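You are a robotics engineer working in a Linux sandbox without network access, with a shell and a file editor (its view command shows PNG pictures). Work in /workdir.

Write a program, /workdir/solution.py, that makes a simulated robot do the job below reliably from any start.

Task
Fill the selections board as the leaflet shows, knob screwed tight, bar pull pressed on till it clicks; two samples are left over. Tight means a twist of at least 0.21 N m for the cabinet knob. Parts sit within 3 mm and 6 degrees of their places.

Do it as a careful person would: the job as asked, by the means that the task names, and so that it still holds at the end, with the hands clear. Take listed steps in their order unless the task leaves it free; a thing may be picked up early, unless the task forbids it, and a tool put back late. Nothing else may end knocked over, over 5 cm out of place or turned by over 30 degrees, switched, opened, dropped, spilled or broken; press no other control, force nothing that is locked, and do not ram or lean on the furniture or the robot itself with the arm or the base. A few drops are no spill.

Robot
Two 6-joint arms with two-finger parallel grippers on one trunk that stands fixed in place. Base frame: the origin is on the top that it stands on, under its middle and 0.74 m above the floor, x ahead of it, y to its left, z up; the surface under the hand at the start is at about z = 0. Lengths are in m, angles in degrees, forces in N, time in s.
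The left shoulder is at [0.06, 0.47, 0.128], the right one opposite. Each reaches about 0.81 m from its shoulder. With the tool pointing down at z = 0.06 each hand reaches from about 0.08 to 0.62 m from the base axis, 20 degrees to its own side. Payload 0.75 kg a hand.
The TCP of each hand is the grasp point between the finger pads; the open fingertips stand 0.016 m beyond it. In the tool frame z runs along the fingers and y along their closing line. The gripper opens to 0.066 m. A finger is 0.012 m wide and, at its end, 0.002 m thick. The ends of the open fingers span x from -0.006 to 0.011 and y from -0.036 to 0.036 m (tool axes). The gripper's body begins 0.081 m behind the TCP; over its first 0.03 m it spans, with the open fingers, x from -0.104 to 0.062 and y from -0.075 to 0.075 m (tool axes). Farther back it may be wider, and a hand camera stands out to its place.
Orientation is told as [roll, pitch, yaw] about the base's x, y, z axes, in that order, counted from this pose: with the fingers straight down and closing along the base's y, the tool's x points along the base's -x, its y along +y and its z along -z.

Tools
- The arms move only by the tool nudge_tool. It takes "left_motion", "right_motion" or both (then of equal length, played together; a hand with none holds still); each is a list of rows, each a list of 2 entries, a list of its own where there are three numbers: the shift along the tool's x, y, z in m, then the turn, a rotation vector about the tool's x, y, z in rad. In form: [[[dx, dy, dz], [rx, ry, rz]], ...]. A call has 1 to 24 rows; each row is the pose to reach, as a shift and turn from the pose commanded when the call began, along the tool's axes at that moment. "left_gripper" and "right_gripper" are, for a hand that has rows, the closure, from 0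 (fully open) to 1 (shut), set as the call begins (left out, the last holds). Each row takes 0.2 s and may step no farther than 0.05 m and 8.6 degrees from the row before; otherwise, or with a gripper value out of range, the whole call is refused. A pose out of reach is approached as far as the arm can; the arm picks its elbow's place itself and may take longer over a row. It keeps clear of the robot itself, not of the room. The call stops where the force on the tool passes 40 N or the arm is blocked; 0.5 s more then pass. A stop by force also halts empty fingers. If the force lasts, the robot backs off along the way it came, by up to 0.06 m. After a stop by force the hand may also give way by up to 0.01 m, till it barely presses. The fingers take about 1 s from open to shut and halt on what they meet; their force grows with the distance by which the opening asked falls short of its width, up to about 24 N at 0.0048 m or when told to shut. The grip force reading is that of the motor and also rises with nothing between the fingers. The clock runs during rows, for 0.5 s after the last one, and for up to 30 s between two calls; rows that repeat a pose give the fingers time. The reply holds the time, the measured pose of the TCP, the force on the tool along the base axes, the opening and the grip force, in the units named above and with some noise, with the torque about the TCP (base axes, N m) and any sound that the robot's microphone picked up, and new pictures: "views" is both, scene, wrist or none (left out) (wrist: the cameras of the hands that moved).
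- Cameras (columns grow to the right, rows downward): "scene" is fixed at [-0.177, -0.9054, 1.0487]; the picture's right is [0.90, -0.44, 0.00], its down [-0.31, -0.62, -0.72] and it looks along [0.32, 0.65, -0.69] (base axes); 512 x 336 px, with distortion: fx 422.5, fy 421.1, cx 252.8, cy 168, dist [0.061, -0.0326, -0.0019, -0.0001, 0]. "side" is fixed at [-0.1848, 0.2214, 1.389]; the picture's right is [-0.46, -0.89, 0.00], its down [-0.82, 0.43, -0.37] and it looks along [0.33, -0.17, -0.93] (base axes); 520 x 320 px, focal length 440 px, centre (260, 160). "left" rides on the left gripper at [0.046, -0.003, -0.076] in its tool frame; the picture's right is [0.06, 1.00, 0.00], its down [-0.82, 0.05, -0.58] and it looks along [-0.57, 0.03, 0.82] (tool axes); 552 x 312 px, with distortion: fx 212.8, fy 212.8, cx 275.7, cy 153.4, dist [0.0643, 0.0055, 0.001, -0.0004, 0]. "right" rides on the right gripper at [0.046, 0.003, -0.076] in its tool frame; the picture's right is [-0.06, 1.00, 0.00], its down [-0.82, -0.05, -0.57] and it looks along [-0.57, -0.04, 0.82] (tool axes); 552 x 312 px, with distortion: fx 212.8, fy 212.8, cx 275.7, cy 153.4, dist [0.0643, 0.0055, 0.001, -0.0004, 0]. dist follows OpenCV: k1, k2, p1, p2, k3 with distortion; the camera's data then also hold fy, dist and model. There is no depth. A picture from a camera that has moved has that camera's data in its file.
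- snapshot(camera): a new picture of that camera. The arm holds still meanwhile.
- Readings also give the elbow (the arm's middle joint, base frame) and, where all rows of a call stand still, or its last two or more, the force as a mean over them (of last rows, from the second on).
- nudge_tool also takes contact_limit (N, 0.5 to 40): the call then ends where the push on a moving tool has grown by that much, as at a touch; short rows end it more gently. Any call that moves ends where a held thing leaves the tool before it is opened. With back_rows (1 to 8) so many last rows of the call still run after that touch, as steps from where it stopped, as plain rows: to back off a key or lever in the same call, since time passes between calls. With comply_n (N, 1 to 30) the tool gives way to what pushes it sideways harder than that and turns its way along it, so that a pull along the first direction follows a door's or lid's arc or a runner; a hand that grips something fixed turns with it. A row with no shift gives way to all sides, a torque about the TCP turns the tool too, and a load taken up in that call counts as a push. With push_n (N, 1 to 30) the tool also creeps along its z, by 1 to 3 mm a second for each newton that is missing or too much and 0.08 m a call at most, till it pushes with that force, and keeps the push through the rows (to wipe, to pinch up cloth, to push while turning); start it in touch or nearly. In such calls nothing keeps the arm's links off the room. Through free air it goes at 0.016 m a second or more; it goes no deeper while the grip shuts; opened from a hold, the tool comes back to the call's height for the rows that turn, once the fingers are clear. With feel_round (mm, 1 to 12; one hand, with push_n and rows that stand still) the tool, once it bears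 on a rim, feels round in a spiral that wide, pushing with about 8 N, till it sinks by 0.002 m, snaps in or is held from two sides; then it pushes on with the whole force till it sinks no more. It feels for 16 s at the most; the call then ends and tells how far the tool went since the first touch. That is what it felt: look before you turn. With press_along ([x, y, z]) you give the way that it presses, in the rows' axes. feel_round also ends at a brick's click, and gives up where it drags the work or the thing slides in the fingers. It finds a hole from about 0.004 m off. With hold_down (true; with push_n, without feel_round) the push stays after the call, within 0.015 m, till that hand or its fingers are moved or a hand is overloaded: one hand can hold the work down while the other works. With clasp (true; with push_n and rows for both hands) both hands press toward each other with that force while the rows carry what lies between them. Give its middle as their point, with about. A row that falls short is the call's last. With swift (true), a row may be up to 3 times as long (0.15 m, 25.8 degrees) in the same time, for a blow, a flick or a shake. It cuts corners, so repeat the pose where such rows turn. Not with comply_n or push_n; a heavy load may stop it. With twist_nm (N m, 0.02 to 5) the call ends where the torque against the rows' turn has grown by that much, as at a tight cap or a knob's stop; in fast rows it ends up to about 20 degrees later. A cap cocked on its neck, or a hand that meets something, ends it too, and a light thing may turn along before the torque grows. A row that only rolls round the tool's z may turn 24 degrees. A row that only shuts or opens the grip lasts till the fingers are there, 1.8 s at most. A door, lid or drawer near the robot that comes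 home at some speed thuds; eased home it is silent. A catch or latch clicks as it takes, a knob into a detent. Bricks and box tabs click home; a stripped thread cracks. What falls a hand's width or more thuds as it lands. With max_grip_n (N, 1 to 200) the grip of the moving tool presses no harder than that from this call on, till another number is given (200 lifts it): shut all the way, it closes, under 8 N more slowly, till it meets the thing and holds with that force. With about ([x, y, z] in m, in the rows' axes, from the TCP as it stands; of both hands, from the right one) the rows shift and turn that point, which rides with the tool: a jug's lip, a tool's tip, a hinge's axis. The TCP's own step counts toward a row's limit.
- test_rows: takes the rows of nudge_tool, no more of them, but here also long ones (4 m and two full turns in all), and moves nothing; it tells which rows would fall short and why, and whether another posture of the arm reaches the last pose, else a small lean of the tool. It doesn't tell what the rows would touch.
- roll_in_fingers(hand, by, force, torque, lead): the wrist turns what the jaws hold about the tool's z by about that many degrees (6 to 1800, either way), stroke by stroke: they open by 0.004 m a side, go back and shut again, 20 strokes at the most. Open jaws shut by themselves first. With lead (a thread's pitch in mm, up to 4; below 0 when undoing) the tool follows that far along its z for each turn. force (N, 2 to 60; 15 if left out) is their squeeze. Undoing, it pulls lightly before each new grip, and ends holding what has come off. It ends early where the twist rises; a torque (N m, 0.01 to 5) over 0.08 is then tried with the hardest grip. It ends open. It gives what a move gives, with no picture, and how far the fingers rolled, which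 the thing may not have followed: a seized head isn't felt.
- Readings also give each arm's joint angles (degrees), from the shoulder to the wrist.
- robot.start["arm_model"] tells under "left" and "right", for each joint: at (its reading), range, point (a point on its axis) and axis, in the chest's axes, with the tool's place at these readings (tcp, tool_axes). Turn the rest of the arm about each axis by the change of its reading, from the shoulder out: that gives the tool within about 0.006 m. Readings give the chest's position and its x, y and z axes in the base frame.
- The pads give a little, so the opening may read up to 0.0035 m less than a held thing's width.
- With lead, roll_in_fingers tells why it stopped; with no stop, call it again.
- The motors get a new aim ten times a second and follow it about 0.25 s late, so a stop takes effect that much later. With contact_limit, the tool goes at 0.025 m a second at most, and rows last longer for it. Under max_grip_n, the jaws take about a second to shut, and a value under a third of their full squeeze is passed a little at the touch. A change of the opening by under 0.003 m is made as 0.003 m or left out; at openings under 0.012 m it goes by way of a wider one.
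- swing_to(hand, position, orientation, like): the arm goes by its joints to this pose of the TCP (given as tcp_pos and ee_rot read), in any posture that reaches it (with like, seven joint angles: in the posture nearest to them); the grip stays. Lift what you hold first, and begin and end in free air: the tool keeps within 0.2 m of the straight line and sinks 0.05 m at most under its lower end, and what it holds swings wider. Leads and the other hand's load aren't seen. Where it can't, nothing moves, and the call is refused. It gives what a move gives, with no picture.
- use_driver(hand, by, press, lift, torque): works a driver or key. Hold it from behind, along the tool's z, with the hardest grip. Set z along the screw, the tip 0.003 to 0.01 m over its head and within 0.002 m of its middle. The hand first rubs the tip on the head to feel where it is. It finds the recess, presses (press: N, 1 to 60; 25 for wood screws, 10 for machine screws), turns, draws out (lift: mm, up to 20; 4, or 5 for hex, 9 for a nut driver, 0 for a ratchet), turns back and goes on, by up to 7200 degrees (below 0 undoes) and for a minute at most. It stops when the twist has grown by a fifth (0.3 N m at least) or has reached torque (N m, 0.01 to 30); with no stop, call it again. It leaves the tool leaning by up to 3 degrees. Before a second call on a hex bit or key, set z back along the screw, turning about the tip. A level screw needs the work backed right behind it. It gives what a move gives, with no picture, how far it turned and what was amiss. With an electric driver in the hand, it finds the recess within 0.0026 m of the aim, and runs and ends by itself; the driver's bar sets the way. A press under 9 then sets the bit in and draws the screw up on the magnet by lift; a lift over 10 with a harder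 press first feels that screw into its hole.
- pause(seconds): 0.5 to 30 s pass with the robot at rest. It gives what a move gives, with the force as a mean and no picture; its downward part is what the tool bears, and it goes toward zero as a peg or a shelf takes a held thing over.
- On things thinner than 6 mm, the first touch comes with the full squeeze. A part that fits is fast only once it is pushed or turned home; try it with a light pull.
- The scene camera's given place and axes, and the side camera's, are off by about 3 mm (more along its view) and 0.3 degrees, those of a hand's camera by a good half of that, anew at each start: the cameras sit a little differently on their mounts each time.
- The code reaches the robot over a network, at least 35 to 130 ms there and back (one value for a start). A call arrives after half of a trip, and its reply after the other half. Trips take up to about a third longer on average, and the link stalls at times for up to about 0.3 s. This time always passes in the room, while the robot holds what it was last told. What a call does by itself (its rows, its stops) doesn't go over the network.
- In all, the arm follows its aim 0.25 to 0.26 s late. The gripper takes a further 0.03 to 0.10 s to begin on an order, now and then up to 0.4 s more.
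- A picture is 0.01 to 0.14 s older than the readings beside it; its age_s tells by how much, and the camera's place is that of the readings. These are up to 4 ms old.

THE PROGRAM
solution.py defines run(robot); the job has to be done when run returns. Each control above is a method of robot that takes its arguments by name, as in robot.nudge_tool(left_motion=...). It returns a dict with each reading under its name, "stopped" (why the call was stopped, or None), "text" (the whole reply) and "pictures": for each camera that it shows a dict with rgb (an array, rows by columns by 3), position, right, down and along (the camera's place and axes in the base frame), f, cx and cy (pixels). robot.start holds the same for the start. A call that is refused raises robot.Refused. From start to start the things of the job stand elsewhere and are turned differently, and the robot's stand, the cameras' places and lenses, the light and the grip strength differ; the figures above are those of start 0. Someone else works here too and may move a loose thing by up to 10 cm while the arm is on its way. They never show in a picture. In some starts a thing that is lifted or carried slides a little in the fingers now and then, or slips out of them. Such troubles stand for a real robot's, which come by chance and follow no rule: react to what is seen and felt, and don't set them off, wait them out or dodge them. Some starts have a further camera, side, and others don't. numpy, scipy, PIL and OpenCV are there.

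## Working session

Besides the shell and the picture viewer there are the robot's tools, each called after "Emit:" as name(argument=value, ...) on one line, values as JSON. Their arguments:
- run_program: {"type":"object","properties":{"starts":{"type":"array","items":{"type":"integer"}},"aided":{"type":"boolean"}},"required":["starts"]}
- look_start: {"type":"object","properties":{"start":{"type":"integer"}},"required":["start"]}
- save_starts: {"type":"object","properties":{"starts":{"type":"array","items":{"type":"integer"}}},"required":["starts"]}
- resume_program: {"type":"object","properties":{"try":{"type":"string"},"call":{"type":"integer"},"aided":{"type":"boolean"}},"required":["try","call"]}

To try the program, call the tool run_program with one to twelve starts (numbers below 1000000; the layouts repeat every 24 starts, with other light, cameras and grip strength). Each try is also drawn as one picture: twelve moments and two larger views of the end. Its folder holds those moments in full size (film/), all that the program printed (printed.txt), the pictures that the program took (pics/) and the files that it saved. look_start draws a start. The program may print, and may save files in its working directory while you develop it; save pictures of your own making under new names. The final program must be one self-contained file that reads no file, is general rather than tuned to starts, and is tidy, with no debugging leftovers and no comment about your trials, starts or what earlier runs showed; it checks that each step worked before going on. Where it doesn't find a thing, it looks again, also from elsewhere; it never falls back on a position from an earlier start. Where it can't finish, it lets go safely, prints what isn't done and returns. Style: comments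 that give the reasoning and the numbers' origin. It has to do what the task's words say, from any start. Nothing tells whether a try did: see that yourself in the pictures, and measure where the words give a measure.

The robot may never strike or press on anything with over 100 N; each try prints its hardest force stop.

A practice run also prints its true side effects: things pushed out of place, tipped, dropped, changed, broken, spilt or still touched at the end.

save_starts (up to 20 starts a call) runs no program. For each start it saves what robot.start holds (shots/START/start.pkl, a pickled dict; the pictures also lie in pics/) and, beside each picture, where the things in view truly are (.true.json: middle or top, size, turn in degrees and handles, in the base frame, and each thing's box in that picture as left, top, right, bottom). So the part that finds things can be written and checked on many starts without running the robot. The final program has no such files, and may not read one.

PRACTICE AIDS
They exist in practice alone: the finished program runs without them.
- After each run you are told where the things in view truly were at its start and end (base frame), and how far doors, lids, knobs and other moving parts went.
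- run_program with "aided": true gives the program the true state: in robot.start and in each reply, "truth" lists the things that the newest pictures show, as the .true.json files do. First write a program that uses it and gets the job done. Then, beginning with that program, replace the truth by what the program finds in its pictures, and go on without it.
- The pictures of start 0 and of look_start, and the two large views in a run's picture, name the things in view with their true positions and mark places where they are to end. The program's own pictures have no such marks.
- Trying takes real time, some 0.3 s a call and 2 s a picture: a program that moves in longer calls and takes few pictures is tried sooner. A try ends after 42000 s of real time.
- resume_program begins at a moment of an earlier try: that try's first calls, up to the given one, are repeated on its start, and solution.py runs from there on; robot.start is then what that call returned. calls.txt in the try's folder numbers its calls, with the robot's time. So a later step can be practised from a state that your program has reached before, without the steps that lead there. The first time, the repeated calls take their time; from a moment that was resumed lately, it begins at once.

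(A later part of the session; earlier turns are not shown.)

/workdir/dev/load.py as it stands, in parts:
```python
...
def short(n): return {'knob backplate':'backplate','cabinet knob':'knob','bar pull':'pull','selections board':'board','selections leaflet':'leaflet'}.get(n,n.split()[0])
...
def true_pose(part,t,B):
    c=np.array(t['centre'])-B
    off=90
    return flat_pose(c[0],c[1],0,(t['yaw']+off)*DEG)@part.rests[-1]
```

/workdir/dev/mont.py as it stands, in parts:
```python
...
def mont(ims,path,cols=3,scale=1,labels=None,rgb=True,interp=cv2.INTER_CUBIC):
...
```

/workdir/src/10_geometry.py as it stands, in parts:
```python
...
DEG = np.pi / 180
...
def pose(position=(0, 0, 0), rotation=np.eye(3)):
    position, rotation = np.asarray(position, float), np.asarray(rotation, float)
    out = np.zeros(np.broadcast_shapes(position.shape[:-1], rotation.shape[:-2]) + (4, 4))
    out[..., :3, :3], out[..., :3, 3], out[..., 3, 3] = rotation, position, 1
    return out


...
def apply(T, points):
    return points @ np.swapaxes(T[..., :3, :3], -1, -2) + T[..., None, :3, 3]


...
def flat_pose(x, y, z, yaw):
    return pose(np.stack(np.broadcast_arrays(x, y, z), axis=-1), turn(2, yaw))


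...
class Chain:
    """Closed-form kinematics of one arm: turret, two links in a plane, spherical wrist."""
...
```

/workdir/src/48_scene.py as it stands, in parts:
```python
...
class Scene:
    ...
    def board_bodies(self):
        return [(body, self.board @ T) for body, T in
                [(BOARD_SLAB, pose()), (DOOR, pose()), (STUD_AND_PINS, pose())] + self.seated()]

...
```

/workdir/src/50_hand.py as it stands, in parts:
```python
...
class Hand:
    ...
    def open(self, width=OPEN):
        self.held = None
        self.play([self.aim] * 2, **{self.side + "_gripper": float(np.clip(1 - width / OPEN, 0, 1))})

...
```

```bash
cd /workdir && cat dev/x2.py dev/x3.py dev/load.py dev/mont.py; cat tmp/l.py
```

```text
def spin(h,deg,down=0):
    n=int(abs(deg)/22)+1
    return [h.aim@pose([0,0,down*k/n],turn(2,deg*DEG*k/n)) for k in range(1,n+1)]
def play_spin(h,deg,down=0,**kw):
    n=int(abs(deg)/22)+1
    kw[h.side+'_motion']=[[[0,0,down*k/n],[0,0,deg*DEG*k/n]] for k in range(1,n+1)]
    r=h.robot.nudge_tool(**kw);h.note(r);h.command=h.read if r['stopped'] else h.command@pose([0,0,down],turn(2,deg*DEG))
def run(robot):
    robot,H=setup(robot,['right']);P=make_parts();h=H['right'];out=open('detail.txt','w')
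    try:
        p=P['backplate'];G=pick(h,p,30*DEG,depth=6*MM);G=sym(p,G,h,90*DEG)
        seat=pose([*STUD,STUD_FOOT])
        G,good=insert(h,p,G,seat,STUD_TOP-STUD_FOOT,out)
        if not good: return
        z=(inverse(BOARD[0])@h.tool@G)[2,3]-STUD_FOOT
        h.play(h.line(shifted(h.aim,[0,0,-z]),0.003))
        h.play([h.aim]*3,closure=closure(0.040));h.follow(h.line(shifted(h.tool,[0,0,0.05])))
        SEATED.append((p.body,seat))
        p=P['knob'];G=pick(h,p,30*DEG,depth=17*MM);G=sym(p,G,h,170*DEG);print((G@[0,0,0,1])*1000)
        seat=pose([*STUD,STUD_FOOT+0.01]);rel=lambda:mmd(difference(inverse(BOARD[0])@h.tool@G,seat))[:5]
        G,good=insert(h,p,G,seat,STUD_TOP-STUD_FOOT-0.01,out,tol=0.3*MM,push=0.0005,tries=1);say(h);print(h.chain.joints(h.read)/DEG)
        see(h,'k',name='knob');print(tell('knob'))
        for k in range(3):
            play_spin(h,85,0.0003);say(h,'spin');G,sc,sh=inhand(h,p,G,'k');print(((h.tool@G)[:3,3]*1000).round(1),(G[:3,3]*1000).round(1),tell('knob'))
        for k in range(12):
            h.play([h.aim]*3,closure=closure(0.042))
            q6=h.chain.joints(h.command)[5]/DEG
            play_spin(h,(-150-q6)/2);play_spin(h,(-150-q6)/2)
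            h.play([h.aim]*4,closure=1)
            for j in range(2):
                play_spin(h,150,0.0004,twist_nm=0.2)
                if h.reply['stopped']: break
            G,sc,sh=inhand(h,p,G,'k');print(k,h.torque,h.force,((h.tool@G)[:3,3]*1000).round(1),(G[:3,3]*1000).round(1),tell('knob'),h.reply['time_s'])
            if h.reply['stopped']: say(h);break
        h.play([h.aim]*3,closure=closure(0.042));q6=h.chain.joints(h.command)[5]/DEG;play_spin(h,(-100-q6)/2);play_spin(h,(-100-q6)/2);h.play([h.aim]*4,closure=1)
        for k in range(24):
            play_spin(h,3);see(h,'k',name='knob');print(h.torque[2],((h.chain.joints(h.command)-h.chain.joints(h.read))[5]/DEG).round(1),TRUTH['knob']['yaw'],TRUTH['board']['yaw'],[l for l in h.reply['text'].split('\n') if 'sound' in l or 'stopped' in l],end='; ')
    finally: dump()
def post_grip(post,al=36*DEG,sB=8*MM,tB=-0.8*MM):
    z=-np.array([0,np.cos(al),np.sin(al)]);x=np.array([0,np.sin(al),-np.cos(al)]);R=np.c_[x,np.cross(z,x),z]
    return pose(np.array([post,tB,sB])-R@[-1.3*MM,0,15.9*MM],R)
def scene(tag):
    DATA.append(dict(tag='scene',rgb=RB[0].snapshot(camera='scene')['pictures']['scene']['rgb']))
RB=[0];G00=[0]
def slow(h,T,**k): return h.follow(h.line(T,0.008)+[T],**k)
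def run(robot):
    robot,H=setup(robot,['right']);RB[0]=robot;P=make_parts();h=H['right'];out=open('detail.txt','w')
    try:
        r=robot.r.test_rows(right_motion=[[[0,0,0.05],[0,0,0]],[[0.2,0,0.22],[0,0,0]],[[-0.6,0,0.05],[0,0,0]]]);print({k:v for k,v in r.items() if k!='pictures'})
        r=robot.r.test_rows(right_motion=[[[0,0,0.05],[0,0,0]]]);print(r['text'])
        p=P['pull'];T=true_pose(p);spot=(h.base()@[0.40,-0.52,0,1])[:3]
        def hover(T,g):
            travel(h,shifted(T@g,[0,0,0.04]));T2,sc,sh=refit(h,p,T,'hover')
            if sc<0.4: T=true_pose(p);travel(h,shifted(T@g,[0,0,0.04]));T2,sc,sh=refit(h,p,T,'hover')
            return T2
        def grab(T,g,w):
            h.play([h.aim],closure=closure(w));T=hover(T,g);lead=np.zeros(6);up=-(T@g)[:3,2];up=unit(up+UP)
            for k in range(3):
                h.play(descent(h,moved(shifted(T@g,up*0.014),lead),up));lead-=difference(h.tool,shifted(T@g,up*0.014))*(1,0.7,0.5)[k]
                if k<2:
                    T2,sc,sh=refit(h,p,T,'low')
                    if sc<0.4: print('moved');return grab(true_pose(p),g,w)
                    T=T2
            h.play(descent(h,moved(T@g,lead),up));e=mmd(difference(h.tool,T@g));refit(h,p,T,'at')
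            h.play([h.aim]*6,closure=1);G0=G00[0]=inverse(h.tool)@T;slow(h,shifted(h.aim,[0,0,0.035]));G,sc,sh=inhand(h,p,G0)
            print('grab',e,h.width,mmd(difference(G,G0)),round(sc,2),round(sh,2),tell('pull'));return G
        def m(T): return h.chain.margin(h.joints_for(T))
        # a yaw at the spot from which both the lying and the standing pose can be reached
        best=max(((min(m(flat_pose(*spot,y)@p.rest@post_grip(0.032)),m(flat_pose(*spot,y)@pose((0,0,0),turn(0,5*DEG))@post_grip(0.032))),y) for y in np.arange(-180,180,15)*DEG));print(np.array(best)/DEG)
        L=flat_pose(*spot,best[1])@p.rest
        opts=[]
        for sg in(1,-1):
            R=np.c_[[sg,0,0],np.cross([0,-1,0],[sg,0,0]),[0,-1,0]];g=pose(np.array([0,-3*MM,26.5*MM])-R@[3.8*MM,0,TIP],R);opts.append((min(m(T@g),m(L@g)),sg,g))
        g=max(opts)[2];G=grab(T,g,0.036)
        travel(h,shifted(L@inverse(G),[0,0,0.02]),0.09);slow(h,shifted(L@inverse(G),[0,0,-0.004]));h.play([h.aim]*4,closure=closure(0.03));slow(h,shifted(h.aim,[0,0,0.04]))
        grab(L,post_grip(0.032),0.032);G=G00[0];scene('a')
        S=flat_pose(*spot,best[1])@pose((0,0,0),turn(0,4*DEG))
        a=shifted(h.aim,[0,0,0.04]);b=shifted(S@inverse(G),[0,0,0.05]);h.follow(h.line(a)+h.line(b,start=a));_,sc,sh=inhand(h,p,G,'turned');scene('b')
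        lead=np.zeros(6)
        for k in range(2):
            t=shifted(S@inverse(G),[0,0,0.012]);h.play(descent(h,moved(t,lead)));lead-=difference(h.tool,t)*(1,0.7)[k]
        h.play(descent(h,moved(shifted(S@inverse(G),[0,0,0.0]),lead)));print('down',mmd(difference(h.tool@G,S)),h.force);_,sc,sh=inhand(h,p,G,'down');print(tell('pull'));scene('c')
        h.play([h.aim]*5,closure=closure(0.032));see(h,'open',name='pull');print(tell('pull'))
        back=unit(-h.aim[:3,2]*[1,1,0.7]);slow(h,shifted(h.aim,back*0.04));slow(h,shifted(h.aim,[0,0,0.04]));see(h,'away',name='pull');print(tell('pull'));scene('d')
        if TRUTH['pull']['tilt']>10: return
        p.rest=pose();p.period=180*DEG;T=flat_pose(*(np.array(TRUTH['pull']['centre'])-B)[:2],0,best[1]);seat=pose([*PINS,DOOR_TOP]);opts=[]
        for y in(0,np.pi):
            for y2 in(0,np.pi):
                R=tool_axes(y);g=pose(np.array([0,0,21*MM])-R@[3.8*MM,0,TIP],R);opts.append((min(m(T@g),m(seat@pose((0,0,0),turn(2,y2))@g)),y,y2,g))
        _,y,y2,g=max(opts);G=grab(T,g,0.036)@pose((0,0,0),turn(2,y2))
        G,good=insert(h,p,G,seat,PIN_TOP-DOOR_TOP,out,push=0.005,tries=3);say(h)
        for k in range(9):
            h.play([shifted(h.aim,[0,0,-0.001]),shifted(h.aim,[0,0,-0.002])]);G,sc,sh=inhand(h,p,G,'press');say(h,f'{(h.tool@G)[2,3]*1000:.1f} {G[2,3]*1000:.1f} {tell("pull")}')
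            if h.force[2]>30: break
        h.play([h.tool]*3);h.play([h.aim]*3,closure=closure(0.024));slow(h,shifted(h.aim,[0,0,0.05]));see(h,'end',name='pull');print(tell('pull'))
    finally: dump()
import sys,pickle,time,glob;sys.path.insert(0,'/workdir/dev')
for f in sorted(glob.glob('/workdir/src/[0-8]*.py')): exec(compile(open(f).read(),f,'exec'))
from mont import mont
np.set_printoptions(precision=2,suppress=True,linewidth=200)
def view_of(d):
    v=View.__new__(View);v.__dict__.update({k:d[k] for k in('rgb','read','pose','focal','centre','dist','joints','width')});v.hidden=np.zeros(v.rgb.shape[:2],np.uint8);v.mount=d['mount']
    if 'finger_mask' in globals(): v.hidden=finger_mask(v,d['mount'],d['width'])
    return v
def runs(pat='00[89]'):
    for f in sorted(glob.glob(f'/workdir/runs/{pat}_start*/data.pkl')):
        D=pickle.load(open(f,'rb'));T=[d for d in D if d['tag']=='truth'][0]
        yield f.split('/')[-2],D,T['truth'],T['B']
def short(n): return {'knob backplate':'backplate','cabinet knob':'knob','bar pull':'pull','selections board':'board','selections leaflet':'leaflet'}.get(n,n.split()[0])
def table_of(V):
    g=np.mgrid[-0.16:0.16:0.01,-0.35:0.35:0.01].reshape(2,-1).T;g=g[(abs(g)>[0.125,0.19]).any(1)];P=np.c_[g,0*g[:,0]];o=[]
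    for v in V:
        uv=v.project(P);ok=v.clear(uv)&(unit(v.pose[:3,3]-P)[:,2]>0.6)
        if ok.any(): o.append(sample(v.logs(),uv[ok][None])[0])
    return np.median(np.concatenate(o),0)
def prep(v,tab): read_colours(v,tab);return v
def draw(v,part,T,scale=4,half=(60,45)):
    e=seen_edges(part,v,T);uv=v.project(apply(T,e.points));c=np.clip(uv.mean(0),0,[551,311]).astype(int)
    im=np.pad(v.rgb,((200,200),(200,200),(0,0)))[c[1]+200-half[1]:c[1]+200+half[1],c[0]+200-half[0]:c[0]+200+half[0]]
    im=cv2.resize(np.clip(im*1.25,0,255).astype(np.uint8),None,fx=scale,fy=scale,interpolation=cv2.INTER_CUBIC)
    for p,l,k in zip((uv-c+half+0.5)*scale-0.5,e.labels,v.clear(uv)):
        if k: cv2.circle(im,tuple(int(x) for x in np.round(p*16)),14,(255,0,0) if l else (0,255,0),-1,cv2.LINE_AA,4)
    return im
def true_pose(part,t,B):
    c=np.array(t['centre'])-B
    off=90
    return flat_pose(c[0],c[1],0,(t['yaw']+off)*DEG)@part.rests[-1]
import cv2,numpy as np
def mont(ims,path,cols=3,scale=1,labels=None,rgb=True,interp=cv2.INTER_CUBIC):
    out=[]
    for i,im in enumerate(ims):
        im=np.ascontiguousarray(im[:,:,::-1] if rgb else im)
        if scale!=1: im=cv2.resize(im,None,fx=scale,fy=scale,interpolation=interp)
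        else: im=im.copy()
        cv2.putText(im,str(labels[i] if labels is not None else i),(4,14),0,0.45,(0,255,255),1,cv2.LINE_AA);out.append(im)
    H=max(i.shape[0] for i in out);W=max(i.shape[1] for i in out)
    out=[np.pad(i,((0,H-i.shape[0]),(0,W-i.shape[1]),(0,0))) for i in out]
    while len(out)%cols: out.append(np.zeros_like(out[0]))
    cv2.imwrite(path,np.vstack([np.hstack(out[i:i+cols]) for i in range(0,len(out),cols)]))
exec(open('/workdir/dev/load.py').read())
for name,D,T,B in runs():
    V=[]
    for side in('left','right'):
        tab=table_of([view_of(d) for d in D if d['tag']=='cal' and d['side']==side])
        V+=[prep(view_of(d),tab) for d in D if d['tag'] in('survey',) and d['side']==side]
    t0=time.time();S=Scene(pose(-B),[(0.06,0.47,0),(0.06,-0.47,0)]);S.read_survey(V);out=[]
    T={short(k):v for k,v in T.items()}
    for n,p in S.parts.items():
        tp=true_pose(p,T[n],B)
        rival=max([s for s,q,X in S.candidates if (q is p)!=(np.linalg.norm((X@np.r_[q.body.middle,1]-tp@np.r_[p.body.middle,1])[:2])<0.014)]+[0])
        if p.pose is None: out.append(f'{n} MISSING');continue
        d=difference(p.pose,tp);yaw=wrap(d[5],p.period if n!='pull' else 2*np.pi)/DEG if p.period else 0
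        if np.linalg.norm(d[:3])>0.004 or abs(yaw)>2 or p.score<1.35 or rival>p.score-0.4: out.append(f'{n} {(d[:3]*1000).round()} {yaw:.0f} s{p.score:.2f} r{rival:.2f}')
    print(name,round(time.time()-t0,1),'; '.join(out))
```

View /workdir/start0/pics/000_side.png

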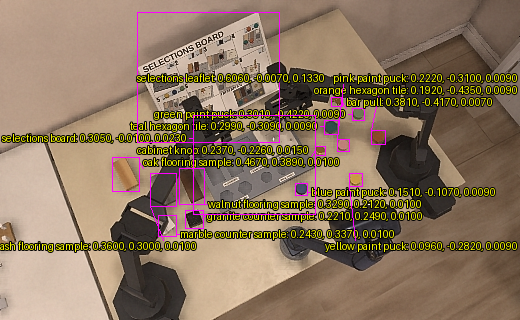

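View /workdir/start0/pics/000_scene.png

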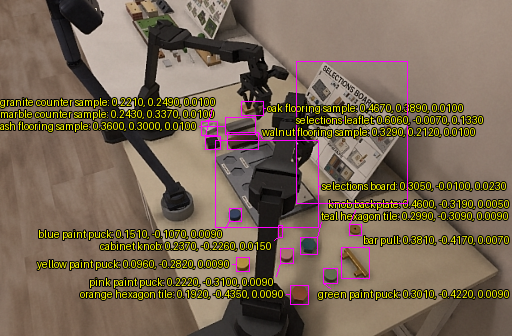

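```bash
cd /workdir && ls shots/0 shots/0/pics && python3 -c "
import json
print(open('shots/0/pics/000_side.true.json').read()[:1500])" ; cat dev/e5.py | head -60
```

```text
shots/0:
pics
start.pkl

shots/0/pics:
000_left.json
000_left.png
000_left.true.json
000_right.json
000_right.png
000_right.true.json
000_scene.json
000_scene.png
000_scene.true.json
000_side.json
000_side.png
000_side.true.json
{"time_s": 0.0, "things": [{"name": "oak flooring sample", "centre": [0.467, 0.389, 0.01], "size": [0.046, 0.11, 0.019], "yaw": 93.0, "tilt": 0, "foot_top_z": [0.0, 0.019], "box": [112, 157, 139, 191]}, {"name": "walnut flooring sample", "centre": [0.329, 0.212, 0.01], "size": [0.046, 0.11, 0.019], "yaw": -92.0, "tilt": 0, "foot_top_z": [0.0, 0.019], "box": [179, 168, 204, 204]}, {"name": "marble counter sample", "centre": [0.243, 0.337, 0.01], "size": [0.045, 0.045, 0.02], "yaw": 102.0, "tilt": 0, "foot_top_z": [0.0, 0.02], "box": [158, 215, 176, 236]}, {"name": "granite counter sample", "centre": [0.221, 0.249, 0.01], "size": [0.045, 0.045, 0.02], "yaw": 84.0, "tilt": 0, "foot_top_z": [0.0, 0.02], "box": [185, 210, 203, 228]}, {"name": "teal hexagon tile", "centre": [0.299, -0.309, 0.009], "size": [0.048, 0.042, 0.018], "yaw": -155.0, "tilt": 0, "foot_top_z": [0.0, 0.018], "box": [324, 120, 338, 134]}, {"name": "orange hexagon tile", "centre": [0.192, -0.435, 0.009], "size": [0.048, 0.042, 0.018], "yaw": -36.0, "tilt": 0, "foot_top_z": [0.0, 0.018], "box": [371, 130, 385, 144]}, {"name": "green paint puck", "centre": [0.301, -0.422, 0.009], "size": [0.038, 0.038, 0.018], "yaw": -17.0, "tilt": 0, "foot_top_z": [0.0, 0.018], "box": [352, 108, 364, 120]}, {"name": "blue paint puck", "centre": [0.151, -0.107, 0.009], "size": [0.038, 0.038, 0.018], "yaw": 67.0, "tilt": 0, "foot_top_z":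 [0.0, 0.018], "box": [295, 183, 307, 195]}, {"name": "yellow paint puck", "centre": [0.096, -0
class Trouble(Exception): pass
def looking(hand,at,yaw,lean,roll,dist,row=55):
    R=turn(2,yaw*DEG)@turn(0,roll*DEG)@tool_axes(0,lean*DEG)
    m=hand.mount();sight=R@m[:3,:3]@unit(np.array([0,(row-153.4)/212.8,1]))
    return pose(np.array(at)-sight*dist-R@m[:3,3],R)
def ok(hand,T): return hand.chain.margin(hand.joints_for(T))>4*DEG
def run(robot):
    H={s:Hand(robot,s) for s in('left','right')}
    truth={}
    class Rb:
        start=robot.start;nudge_tool=staticmethod(robot.nudge_tool)
        def snapshot(s,camera):
            r=robot.snapshot(camera=camera)
            for t in r.get('truth') or []: truth[t['name']]=t
            return r
    for h in H.values(): h.robot=Rb()
    for t in robot.start['truth']: truth[t['name']]=t
    B=np.array(truth['selections board']['centre'])*[1,1,0]
    for s,h in H.items():
        sg=1 if s=='left' else -1
        h.follow(h.arc(pose([0.34,sg*0.42,0.25],TOOL_DOWN)))
    for s,h in H.items():
        sg=1 if s=='left' else -1
        h.follow(h.arc(pose([0.22,sg*0.10,0.24],tool_axes(-sg*25*DEG))))
        v=h.look();b=locate_board(v);h.base_guess=inverse(b);v.pose=h.base_guess@v.pose
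        V=[]
        def sight(v,spread):
            f=fit_board(v,spread);V.append(v)
            m,sh=fit_fingers(v,h.camera_read,h.width)
            if sh>0.6: h.finger_shifts.append((m-h.camera_read)[:3,3])
            if f and f[2]>0.6: h.sightings.append((v.joints,f[0],f[1]));r=h.calibrate()
            else: r=[-1]
            if not f or f[2]<0.85 or r[-1]>1.2: print(s,f and (difference(f[0],v.pose)*[1e3,1e3,1e3,57,57,57],round(f[2],2)),round(r[-1],1))
        sight(v,(0.012,2.5*DEG))
        for at,yaw,lean,roll,dist in (((-20,40),-70,15,0,0.26),((-40,30),-30,5,12,0.22),((-50,60),10,15,0,0.22),((0,80),-110,5,-10,0.22),((-40,60),-70,25,15,0.19),((-40,90),-45,-5,-12,0.19),((20,60),-90,0,10,0.2)):
            T=looking(h,[at[0]*MM,sg*at[1]*MM,BOARD_TOP],sg*yaw,lean,sg*roll,dist)
            if not ok(h,T): print('skip');continue
            h.follow(h.arc(T));sight(h.look(),(0.006,1.5*DEG) if len(h.sightings)<4 else (0.002,0.5*DEG))
        print(h.calibrate().max().round(1))
        for v in V: v.pose=h.tool_at(v.joints)@h.mount();keep('cal',v)
        for x,y,z,yaw,lean in ((0.40,0.2,0.28,-35,20),(0.44,0.33,0.28,0,15),(0.36,0.33,0.28,0,5),(0.26,0.3,0.28,0,0),(0.17,0.26,0.28,0,-5),(0.12,0.23,0.28,0,-20),(0.14,0.24,0.28,-90,10),(0.3,0.42,0.28,60,0)):
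            T=h.base()@pose([x,sg*y,z],tool_axes(sg*yaw*DEG,lean*DEG))
            if not ok(h,T): print('skip',x,y);continue
            h.follow(h.arc(T));keep('survey',h.look())
        rng=np.random.default_rng(1)
        for n,t in list(truth.items()):
            P=np.array(t['centre'])-B
            if 'selections' in n or (P[1]>0.1)!=(s=='left') or abs(P[1])>0.65: continue
            S=apply(h.base(),h.chain.shoulder[None])[0];az=np.arctan2(*(P-S)[1::-1])/DEG
            for k in range(30):
                T=looking(h,P,az+rng.uniform(-80,80),rng.uniform(0,20),0,rng.uniform(0.15,0.19),rng.uniform(45,80))
                tip=apply(T,np.array([[-0.104,y,-0.081] for y in(-.075,.075)]+[[0,0,0.016]]))
                if ok(h,T) and np.linalg.norm((T[:3,3]-S)[:2])>0.2 and not((tip[:,0]-0.73*tip[:,2]>0.11)&(abs(tip[:,1])<0.33)).any() and np.linalg.norm((T[:3,3]+B)[:2])>0.19 and T[2,3]>0.075: break
            else: continue
            up=lambda T:pose([T[0,3],T[1,3],0.17],T[:3,:3])
            if not(ok(h,up(T)) and ok(h,up(h.aim))): continue
            h.follow(h.line(up(h.aim))+h.arc(up(T),up(h.aim))+h.line(T,start=up(T)));keep('close',h.look(),name=n)
        h.follow(h.line(shifted(h.aim,[0,0,0.06])) if ok(h,shifted(h.aim,[0,0,0.06])) else [h.aim]);h.follow(h.arc(h.base()@pose([0.34,sg*0.42,0.25],TOOL_DOWN)))
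    DATA.append(dict(tag='truth',truth=truth,B=B));dump()
```

```bash
cd /workdir && cat > dev/layouts.py <<'EOF'
exec(open('/workdir/dev/load.py').read())
import json
def layout(n):
    T={}
    for f in glob.glob(f'/workdir/shots/{n}/pics/*.true.json'):
        for t in json.load(open(f))['things']: T[short(t['name'])]=t
    return T
def start_of(n): return pickle.load(open(f'/workdir/shots/{n}/start.pkl','rb'))
def scene_of(n):
    T=layout(n);B=np.array(T['board']['centre'])*[1,1,0]
    st=start_of(n);sh=[Chain(st,s).shoulder for s in('left','right')]
    S=Scene(pose(-B),sh)
    for k,p in S.parts.items():
        if k in T: p.pose=true_pose(p,T[k],B)
    c=np.array(T['leaflet']['centre'])-B
    S.leaflet=flat_pose(c[0],c[1],0,(T['leaflet']['yaw']+90)*DEG)@pose([-0.0965,0,0])
    S.inland=np.minimum(0.59-abs(PLAN[...,1]),np.minimum(0.41-PLAN[...,0],PLAN[...,0]+B[0]+0.05))
    return S,B,st,T
def plot(S,extra=(),scale=330):
    im=np.full((int(0.9*scale),int(1.4*scale),3),235,np.uint8)
    def px(P): return np.round(np.c_[(0.7-P[:,1])*scale,(0.45-P[:,0])*scale]).astype(np.int32)
    cv2.polylines(im,[px(np.array([[0.41,0.59],[0.41,-0.59],[-0.5,-0.59],[-0.5,0.59]]))],True,(150,150,150))
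    col=dict(oak=(220,160,80),walnut=(110,60,30),marble=(255,255,255),granite=(20,20,20),ash=(150,150,150),teal=(0,140,140),orange=(240,100,0),green=(60,160,60),blue=(30,60,200),yellow=(240,220,0),pink=(240,130,170),backplate=(190,150,0),knob=(255,0,0),pull=(190,150,0))
    for body,T in S.robot+S.board_bodies()[:2]+[(LEAFLET,S.leaflet)]:
        for c in body.pieces: cv2.polylines(im,[cv2.convexHull(px(apply(T,c)))],True,(80,80,80))
    for k,p in S.parts.items():
        if p.pose is not None:
            for c in p.body.pieces: cv2.fillConvexPoly(im,cv2.convexHull(px(apply(p.pose,c))),col[k])
    for body,T in extra:
        for c in body.pieces: cv2.polylines(im,[cv2.convexHull(px(apply(T,c)))],True,(255,0,255))
    return im
if __name__=='__main__':
    ims=[]
    for n in range(24):
        S,B,st,T=scene_of(n);ims.append(plot(S));print(n,B[:2],[k for k,p in S.parts.items() if p.pose is None],T['leaflet']['yaw'],np.round(np.array(T['leaflet']['centre'])-B,3)[:2],[np.round(Chain(st,s).shoulder,3) for s in('left','right')][0])
    mont(ims,'/workdir/tmp/a.png',4)
EOF
python3 dev/layouts.py
```

```text
0 [ 0.3  -0.01] [] -87.0 [0.3 0. ] [0.06 0.47 0.13]
1 [ 0.26 -0.06] [] -85.0 [0.25 0.06] [0.06 0.47 0.13]
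2 [0.3  0.04] [] -83.0 [0.26 0.03] [0.06 0.47 0.13]
3 [ 0.3  -0.01] [] -88.0 [0.31 0.05] [0.06 0.47 0.13]
4 [ 0.3  -0.01] [] -93.0 [0.3  0.06] [0.06 0.47 0.13]
5 [ 0.3  -0.01] [] -92.0 [0.3  0.01] [0.06 0.47 0.13]
6 [ 0.3  -0.01] [] -77.0 [0.27 0.08] [0.06 0.47 0.13]
7 [ 0.3  -0.01] [] -91.0 [0.31 0.07] [0.06 0.47 0.13]
8 [ 0.3  -0.01] [] -85.0 [ 0.28 -0.06] [0.06 0.47 0.13]
9 [ 0.26 -0.01] [] -93.0 [0.31 0.04] [0.06 0.47 0.13]
10 [ 0.3  -0.01] [] -93.0 [0.3  0.03] [0.06 0.47 0.13]
11 [ 0.3  -0.01] [] -84.0 [0.29 0.09] [0.06 0.47 0.13]
12 [ 0.3  -0.01] [] -92.0 [0.31 0.02] [0.06 0.47 0.13]
13 [ 0.3  -0.01] [] -91.0 [0.3  0.01] [0.06 0.47 0.13]
14 [ 0.3  -0.01] [] -91.0 [ 0.3  -0.01] [0.06 0.47 0.13]
15 [0.26 0.04] [] -90.0 [ 0.3 -0. ] [0.06 0.47 0.13]
16 [ 0.3  -0.01] [] -88.0 [ 0.29 -0.03] [0.06 0.47 0.13]
17 [0.26 0.04] [] -92.0 [0.31 0.06] [0.06 0.47 0.13]
18 [0.26 0.04] [] -95.0 [0.26 0.04] [0.06 0.47 0.13]
19 [ 0.3  -0.01] [] -85.0 [ 0.3  -0.02] [0.06 0.47 0.13]
20 [ 0.3  -0.01] ['pink'] -94.0 [ 0.31 -0.09] [0.06 0.47 0.13]
21 [0.26 0.04] [] -88.0 [0.31 0.06] [0.06 0.47 0.13]
22 [ 0.3  -0.06] [] -90.0 [0.32 0.04] [0.06 0.47 0.13]
23 [ 0.3  -0.01] ['pink'] -92.0 [ 0.28 -0.  ] [0.06 0.47 0.13]
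```

View /workdir/tmp/a.png

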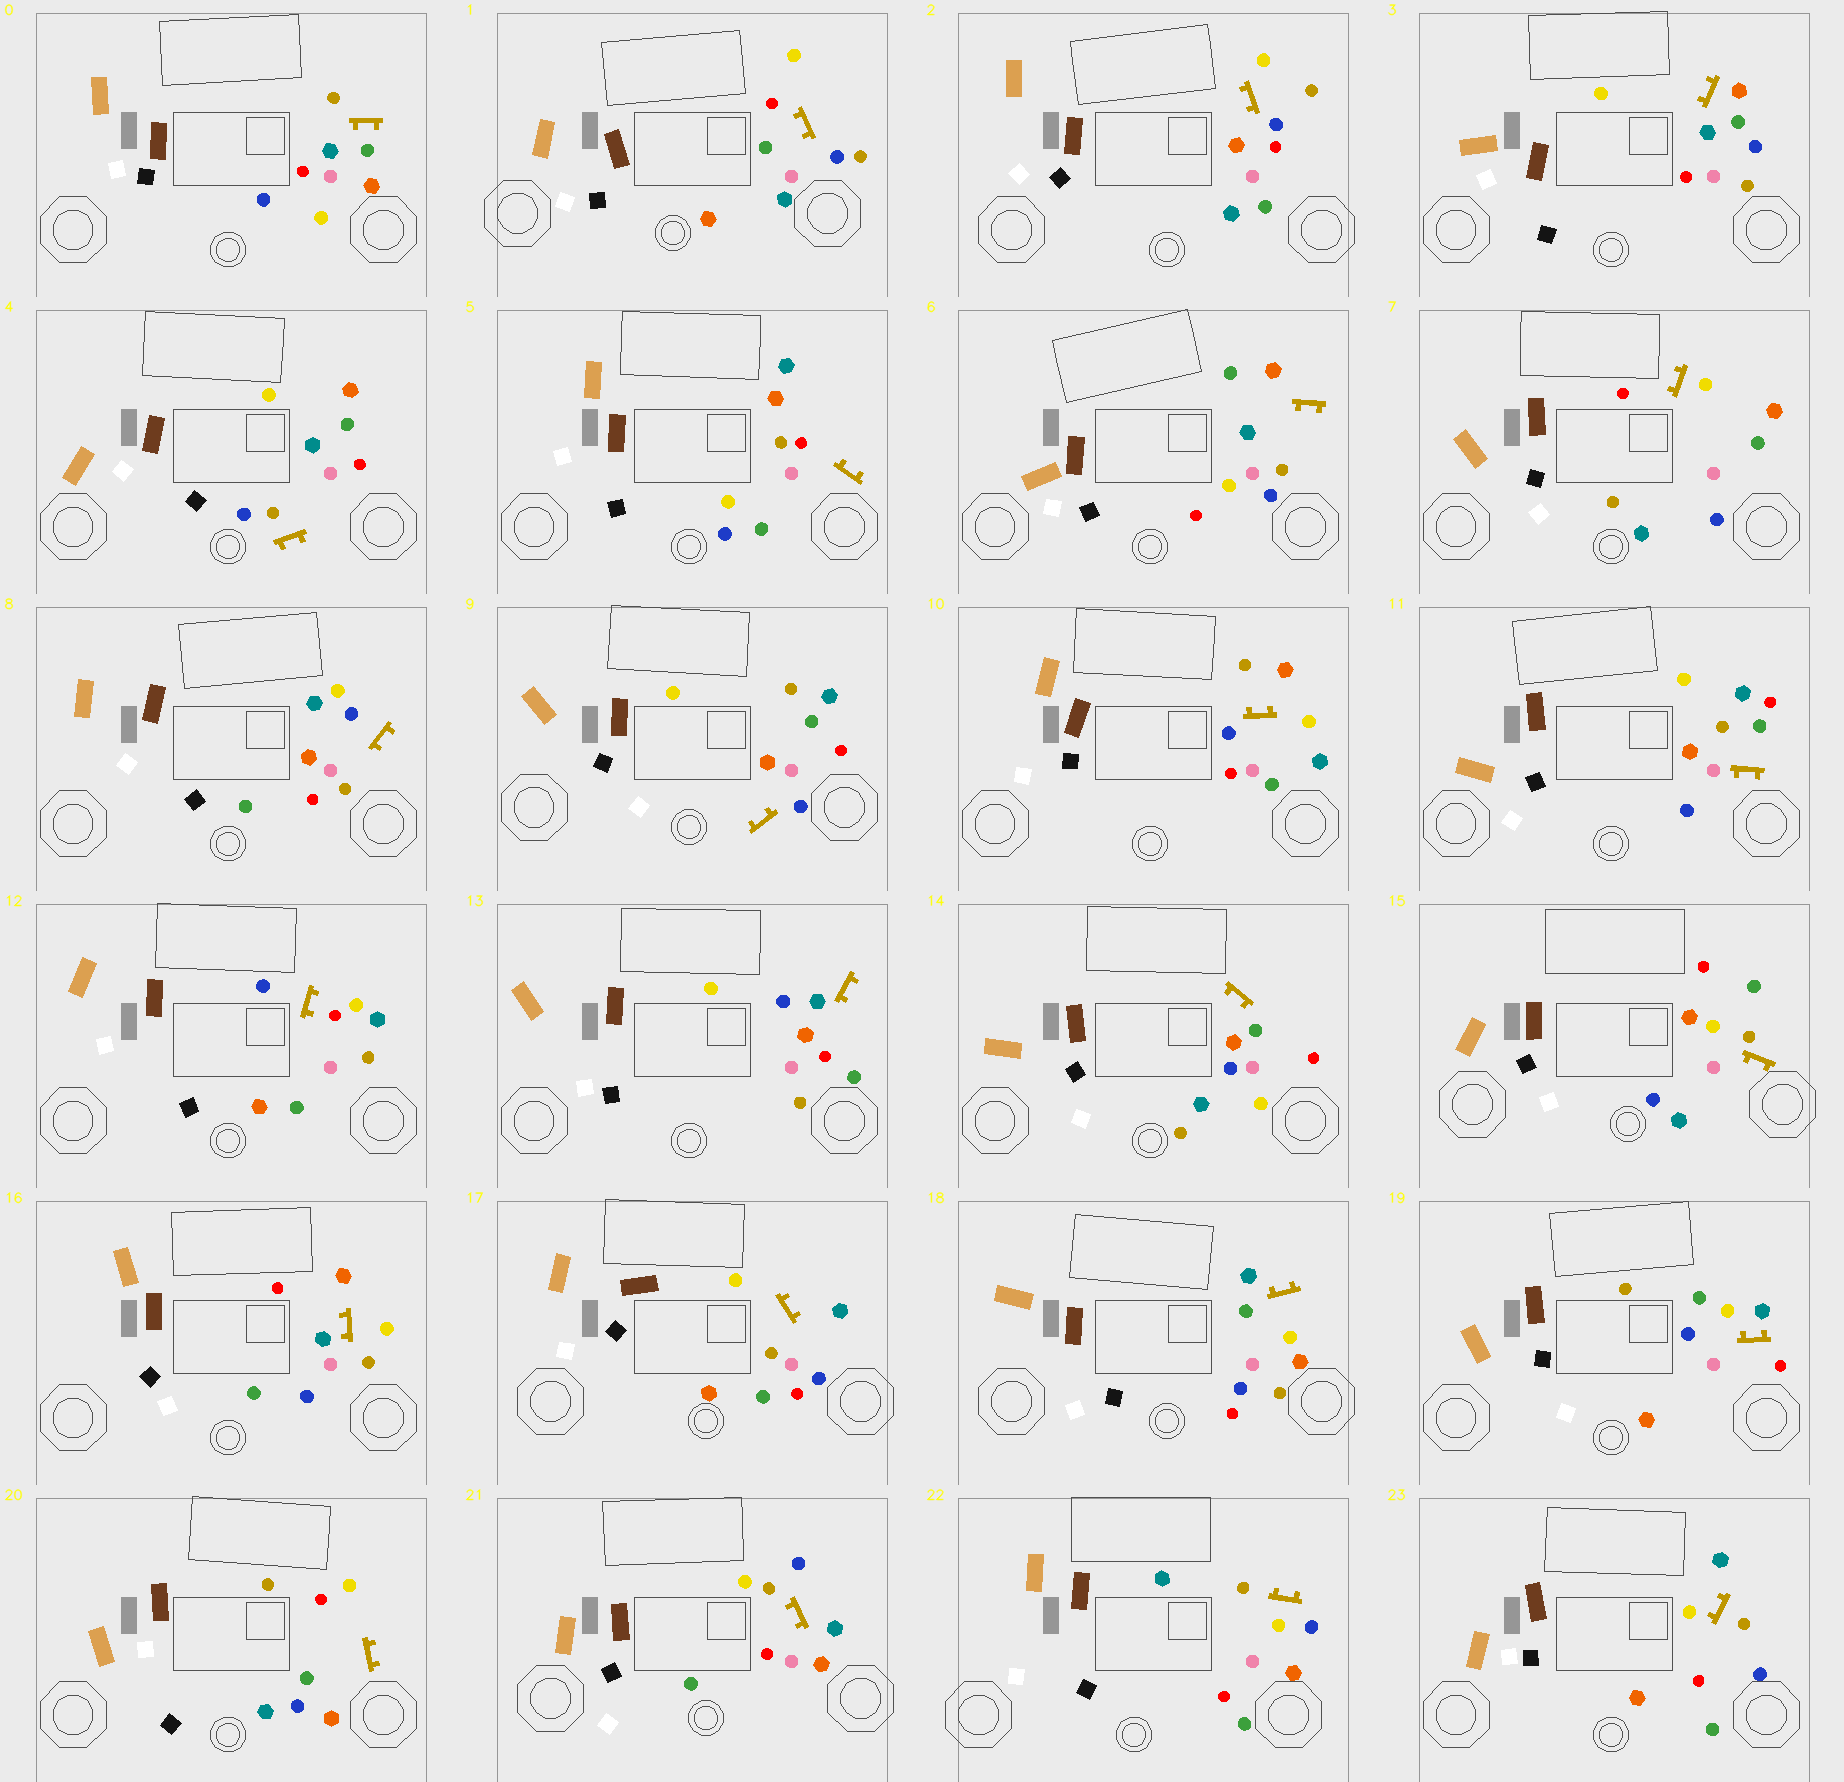

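```bash
cd /workdir && ls runs | tail -8; for d in runs/019*; do echo $d; tail -16 $d/printed.txt | cut -c1-210; tail -24 $d/log.txt | cut -c1-150; done 2>/dev/null | head -90; python3 - <<'EOF'
exec(open('/workdir/dev/load.py').read())
st=pickle.load(open('/workdir/shots/0/start.pkl','rb'));c=Chain(st,'right');print(c.upper,c.fore,c.hand,c.bend/DEG,c.mirror,c.shoulder)
EOF
```

```text
013_start22
014_start22
015_start22
016_start22
017_start15
018_start15
019_start18
019_start21
runs/019_start18
[ 146. -577.   17.] y88.0 t0
grab [-0.1  0.3  0.3  0.  -0.  -0.3] 0.012 [-1.2  0.3  0.  -0.3 -0.2  0.2] 0.91 0.99 [ 140. -575.   42.] y88.0 t1
pull 4 [-0.4  0.8  6.2  0.1] [-0.4  1.6  5.6 -0.3] [ 0.8  3.8 14.2] 
pull 1 [-0.   0.6  5.7  0. ] [ 0.1  1.3  5.3 -0.1] [ 0.2  2.1 13.9] 
pull 2 [-0.   0.3  6.   0. ] [-0.3  1.2  5.3 -0.2] [ 0.8  1.5 14.5] 
 168.5 [ 0.8  1.5 14.5] [-0.5   0.2  -0.06] 0.012 []
35.2 36.0 [  45. -145.   56.] y-90.0 t0 169.5 [ 0.5  0.7 16.9] [-0.45  0.24 -0.09] 0.0123 []
35.1 36.2 [  45. -145.   56.] y-90.0 t0 170.7 [ 0.4  1.  19. ] [-0.45  0.24 -0.11] 0.0123 []
34.9 35.9 [  45. -145.   56.] y-90.0 t1 171.8 [-1.1 -1.1 21.3] [-0.49  0.19 -0.06] 0.0123 []
35.2 35.2 [  45. -145.   56.] y-90.0 t1 173.0 [-2.7 -3.5 19. ] [-0.38  0.23 -0.1 ] 0.0123 []
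34.7 34.3 [  45. -144.   56.] y-90.0 t3 174.2 [-2.7 -3.9 19.7] [-0.44  0.18 -0.11] 0.0123 []
30.0 34.9 [  45. -144.   56.] y-90.0 t5 175.4 [ 0.4  1.5 16.9] [-0.34  0.31 -0.1 ] 0.0112 []
30.8 32.3 [  45. -143.   55.] y-90.0 t3 176.6 [ 0.8  1.7 17.9] [-0.35  0.37 -0.04] 0.0104 []
31.5 31.6 [  45. -142.   55.] y-90.0 t3 177.8 [-1.2 -1.6 19.2] [-0.38  0.34 -0.07] 0.0104 []
31.6 29.2 [  45. -142.   55.] y-90.0 t2 179.0 [ 1.1  1.6 19.2] [-0.3   0.35 -0.12] 0.0098 []
[  44. -121.   37.] y51.0 t90
83 138.9 nudge r 12 {} [0.2957, -0.0993, 0.0773] [1.8, 1.0, 4.5] 0.012 []
85 142.2 nudge r 12 {} [0.2947, -0.0995, 0.076] [1.0, 1.9, 4.9] 0.012 []
87 145.4 nudge r 12 {} [0.2965, -0.1, 0.077] [0.7, 1.9, 4.3] 0.012 []
89 148.7 nudge r 12 {} [0.2965, -0.0998, 0.072] [1.3, 2.0, 5.5] 0.012 []
90 150.0 nudge r 4 {} [0.2963, -0.0991, 0.0714] [0.8, 3.8, 14.2] 0.012 []
91 153.0 nudge r 12 {} [0.2969, -0.0999, 0.077] [1.3, 2.7, 3.1] 0.012 []
93 156.3 nudge r 12 {} [0.2973, -0.1002, 0.0714] [0.7, 2.0, 7.1] 0.012 []
94 157.7 nudge r 4 {} [0.2973, -0.0997, 0.071] [0.2, 2.1, 13.9] 0.012 []
95 160.6 nudge r 12 {} [0.2972, -0.1011, 0.0763] [2.1, 1.9, 3.8] 0.012 []
97 163.8 nudge r 12 {} [0.2983, -0.1004, 0.077] [1.7, 1.1, 3.8] 0.012 []
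99 167.1 nudge r 12 {} [0.2981, -0.101, 0.0713] [1.4, 1.7, 6.4] 0.012 []
100 168.5 nudge r 4 {} [0.2978, -0.1002, 0.0706] [0.8, 1.5, 14.5] 0.012 []
101 169.5 nudge r 2 {} [0.2981, -0.0997, 0.0702] [0.5, 0.7, 16.9] 0.0123 []
103 170.7 nudge r 2 {} [0.298, -0.0997, 0.0702] [0.4, 1.0, 19.0] 0.0123 []
105 171.8 nudge r 2 {} [0.298, -0.0992, 0.0698] [-1.1, -1.1, 21.3] 0.0123 []
107 173.0 nudge r 2 {} [0.2982, -0.0988, 0.0693] [-2.7, -3.5, 19.0] 0.0123 []
109 174.2 nudge r 2 {} [0.2981, -0.0986, 0.0679] [-2.7, -3.9, 19.7] 0.0123 []
111 175.4 nudge r 2 {} [0.2984, -0.0972, 0.0638] [0.4, 1.5, 16.9] 0.0112 []
113 176.6 nudge r 2 {} [0.2984, -0.0961, 0.0619] [0.8, 1.7, 17.9] 0.0104 []
115 177.8 nudge r 2 {} [0.2984, -0.096, 0.0619] [-1.2, -1.6, 19.2] 0.0104 []
117 179.0 nudge r 2 {} [0.2985, -0.0958, 0.0597] [1.1, 1.6, 19.2] 0.0098 []
119 180.4 nudge r 3 {} [0.2983, -0.0961, 0.0598] [-5.5, -9.3, -2.6] 0.0095 []
120 181.8 nudge r 3 {'right_gripper': 0.636} [0.2984, -0.096, 0.0603] [-5.1, -9.1, -1.2] 0.0235 []
121 184.0 nudge r 8 {} [0.2985, -0.0978, 0.0988] [0.7, -0.2, -7.0] 0.0235 []
runs/019_start21
[ 146. -567.   17.] y104.0 t0
[ 146. -567.   17.] y104.0 t0
grab [ 0.4  0.3 -0.7 -0.   0.2  0.1] 0.0122 [-2.6  0.9  1.8  0.  -0.1  0.1] 0.97 0.95 [ 139. -565.   40.] y104.0 t2
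pull 4 [ 0.7  0.9  5.9 -0.3] [-0.1  1.6  4.5 -0.4] [ 0.9  2.8 11.9] 
pull 4 [-0.5  1.1  5.9 -0.2] [ 0.2  1.3  1.6 -0.3] [1.4 0.3 3.8] IN
 163.3 [1.4 0.3 3.8] [-0.24  0.11 -0.02] 0.0122 []
30.3 39.7 [  41. -145.   51.] y-90.0 t4 164.3 [1.1 1.7 3. ] [-0.28  0.11  0.04] 0.0122 []
28.8 39.3 [  41. -146.   49.] y-90.0 t4 165.4 [1.5 1.7 3.1] [-0.23  0.09  0.01] 0.0122 []
28.5 39.2 [  41. -146.   49.] y-90.0 t4 166.6 [0.8 1.8 8.1] [-0.23 -0.11  0.02] 0.0122 []
20.4 45.9 [  40. -145.   48.] y-90.0 t2 167.7 [ 1.4  2.8 10.6] [-0.23 -0.03 -0.02] 0.0122 []
19.8 46.2 [  41. -145.   48.] y-90.0 t2 168.8 [ 1.5  1.7 14.9] [-0.32  0.01  0.  ] 0.0122 []
19.8 46.2 [  41. -145.   48.] y-90.0 t2 170.0 [-0.5 -1.3 17.2] [-0.37  0.06  0.01] 0.0122 []
19.6 46.3 [  41. -145.   48.] y-90.0 t2 171.1 [-1.3  0.  20.3] [-0.39  0.06  0.01] 0.0122 []
19.5 46.3 [  41. -145.   48.] y-90.0 t2 172.2 [-1.4 -2.1 20.8] [-0.45  0.08 -0.01] 0.0122 []
18.8 45.7 [  40. -146.   47.] y-90.0 t0 173.4 [-1.7 -3.3 22.9] [-0.4   0.14 -0.01] 0.0122 ['heard: snap']
[  40. -146.   47.] y-90.0 t0
81 132.0 nudge r 13 {} [0.2976, -0.1038, 0.0836] [1.2, 1.3, 3.3] 0.0122 []
83 135.1 nudge r 12 {} [0.2992, -0.1039, 0.08] [1.4, 1.2, 3.7] 0.0122 []
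85 138.3 nudge r 12 {} [0.2996, -0.1038, 0.0783] [0.8, 2.3, 3.2] 0.0122 []
87 141.5 nudge r 12 {} [0.2998, -0.1037, 0.0802] [1.0, 2.1, 3.8] 0.0122 []
89 144.6 nudge r 12 {} [0.3003, -0.1033, 0.075] [0.8, 2.4, 3.6] 0.0122 []
90 146.1 nudge r 4 {} [0.2994, -0.1028, 0.0736] [0.9, 2.8, 11.9] 0.0122 []
91 149.1 nudge r 12 {} [0.2999, -0.1039, 0.0797] [0.9, 1.4, 4.0] 0.0122 []
93 152.4 nudge r 13 {} [0.2983, -0.1054, 0.0834] [1.3, 2.3, 3.9] 0.0122 []
95 155.6 nudge r 12 {} [0.2979, -0.1059, 0.0818] [1.3, 1.8, 4.1] 0.0122 []
97 158.8 nudge r 12 {} [0.2968, -0.1049, 0.0803] [1.6, 2.1, 3.7] 0.0122 []
99 162.0 nudge r 12 {} [0.2953, -0.104, 0.0749] [1.5, 0.7, 3.3] 0.0122 []
100 163.3 nudge r 4 {} [0.296, -0.1037, 0.0707] [1.4, 0.3, 3.8] 0.0122 []
101 164.3 nudge r 2 {} [0.296, -0.1037, 0.0691] [1.1, 1.7, 3.0] 0.0122 []
103 165.4 nudge r 2 {} [0.2957, -0.1041, 0.0672] [1.5, 1.7, 3.1] 0.0122 []
105 166.6 nudge r 2 {} [0.2957, -0.104, 0.0669] [0.8, 1.8, 8.1] 0.0122 []
107 167.7 nudge r 2 {} [0.2948, -0.1042, 0.0656] [1.4, 2.8, 10.6] 0.0122 []
109 168.8 nudge r 2 {} [0.2948, -0.1042, 0.0653] [1.5, 1.7, 14.9] 0.0122 []
111 170.0 nudge r 2 {} [0.2948, -0.1042, 0.0653] [-0.5, -1.3, 17.2] 0.0122 []
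113 171.1 nudge r 2 {} [0.2947, -0.1041, 0.0652] [-1.3, 0.0, 20.3] 0.0122 []
115 172.2 nudge r 2 {} [0.2947, -0.1041, 0.0651] [-1.4, -2.1, 20.8] 0.0122 []
117 173.4 nudge r 2 {} [0.2943, -0.1048, 0.0638] [-1.7, -3.3, 22.9] 0.0122 ['heard: snap']
119 174.7 nudge r 3 {} [0.2943, -0.1048, 0.0638] [-0.5, -1.5, -4.4] 0.0122 []
120 176.1 nudge r 3 {'right_gripper': 0.636} [0.2937, -0.105, 0.064] [-1.4, -1.8, -2.2] 0.0241 []
121 178.2 nudge r 8 {} [0.2932, -0.1062, 0.105] [0.3, 0.4, -6.2] 0.0241 []
0.30589334742684415 0.3000175661523838 0.19972596225829028 11.22651774526436 1.0 [ 0.06 -0.47  0.13]
```

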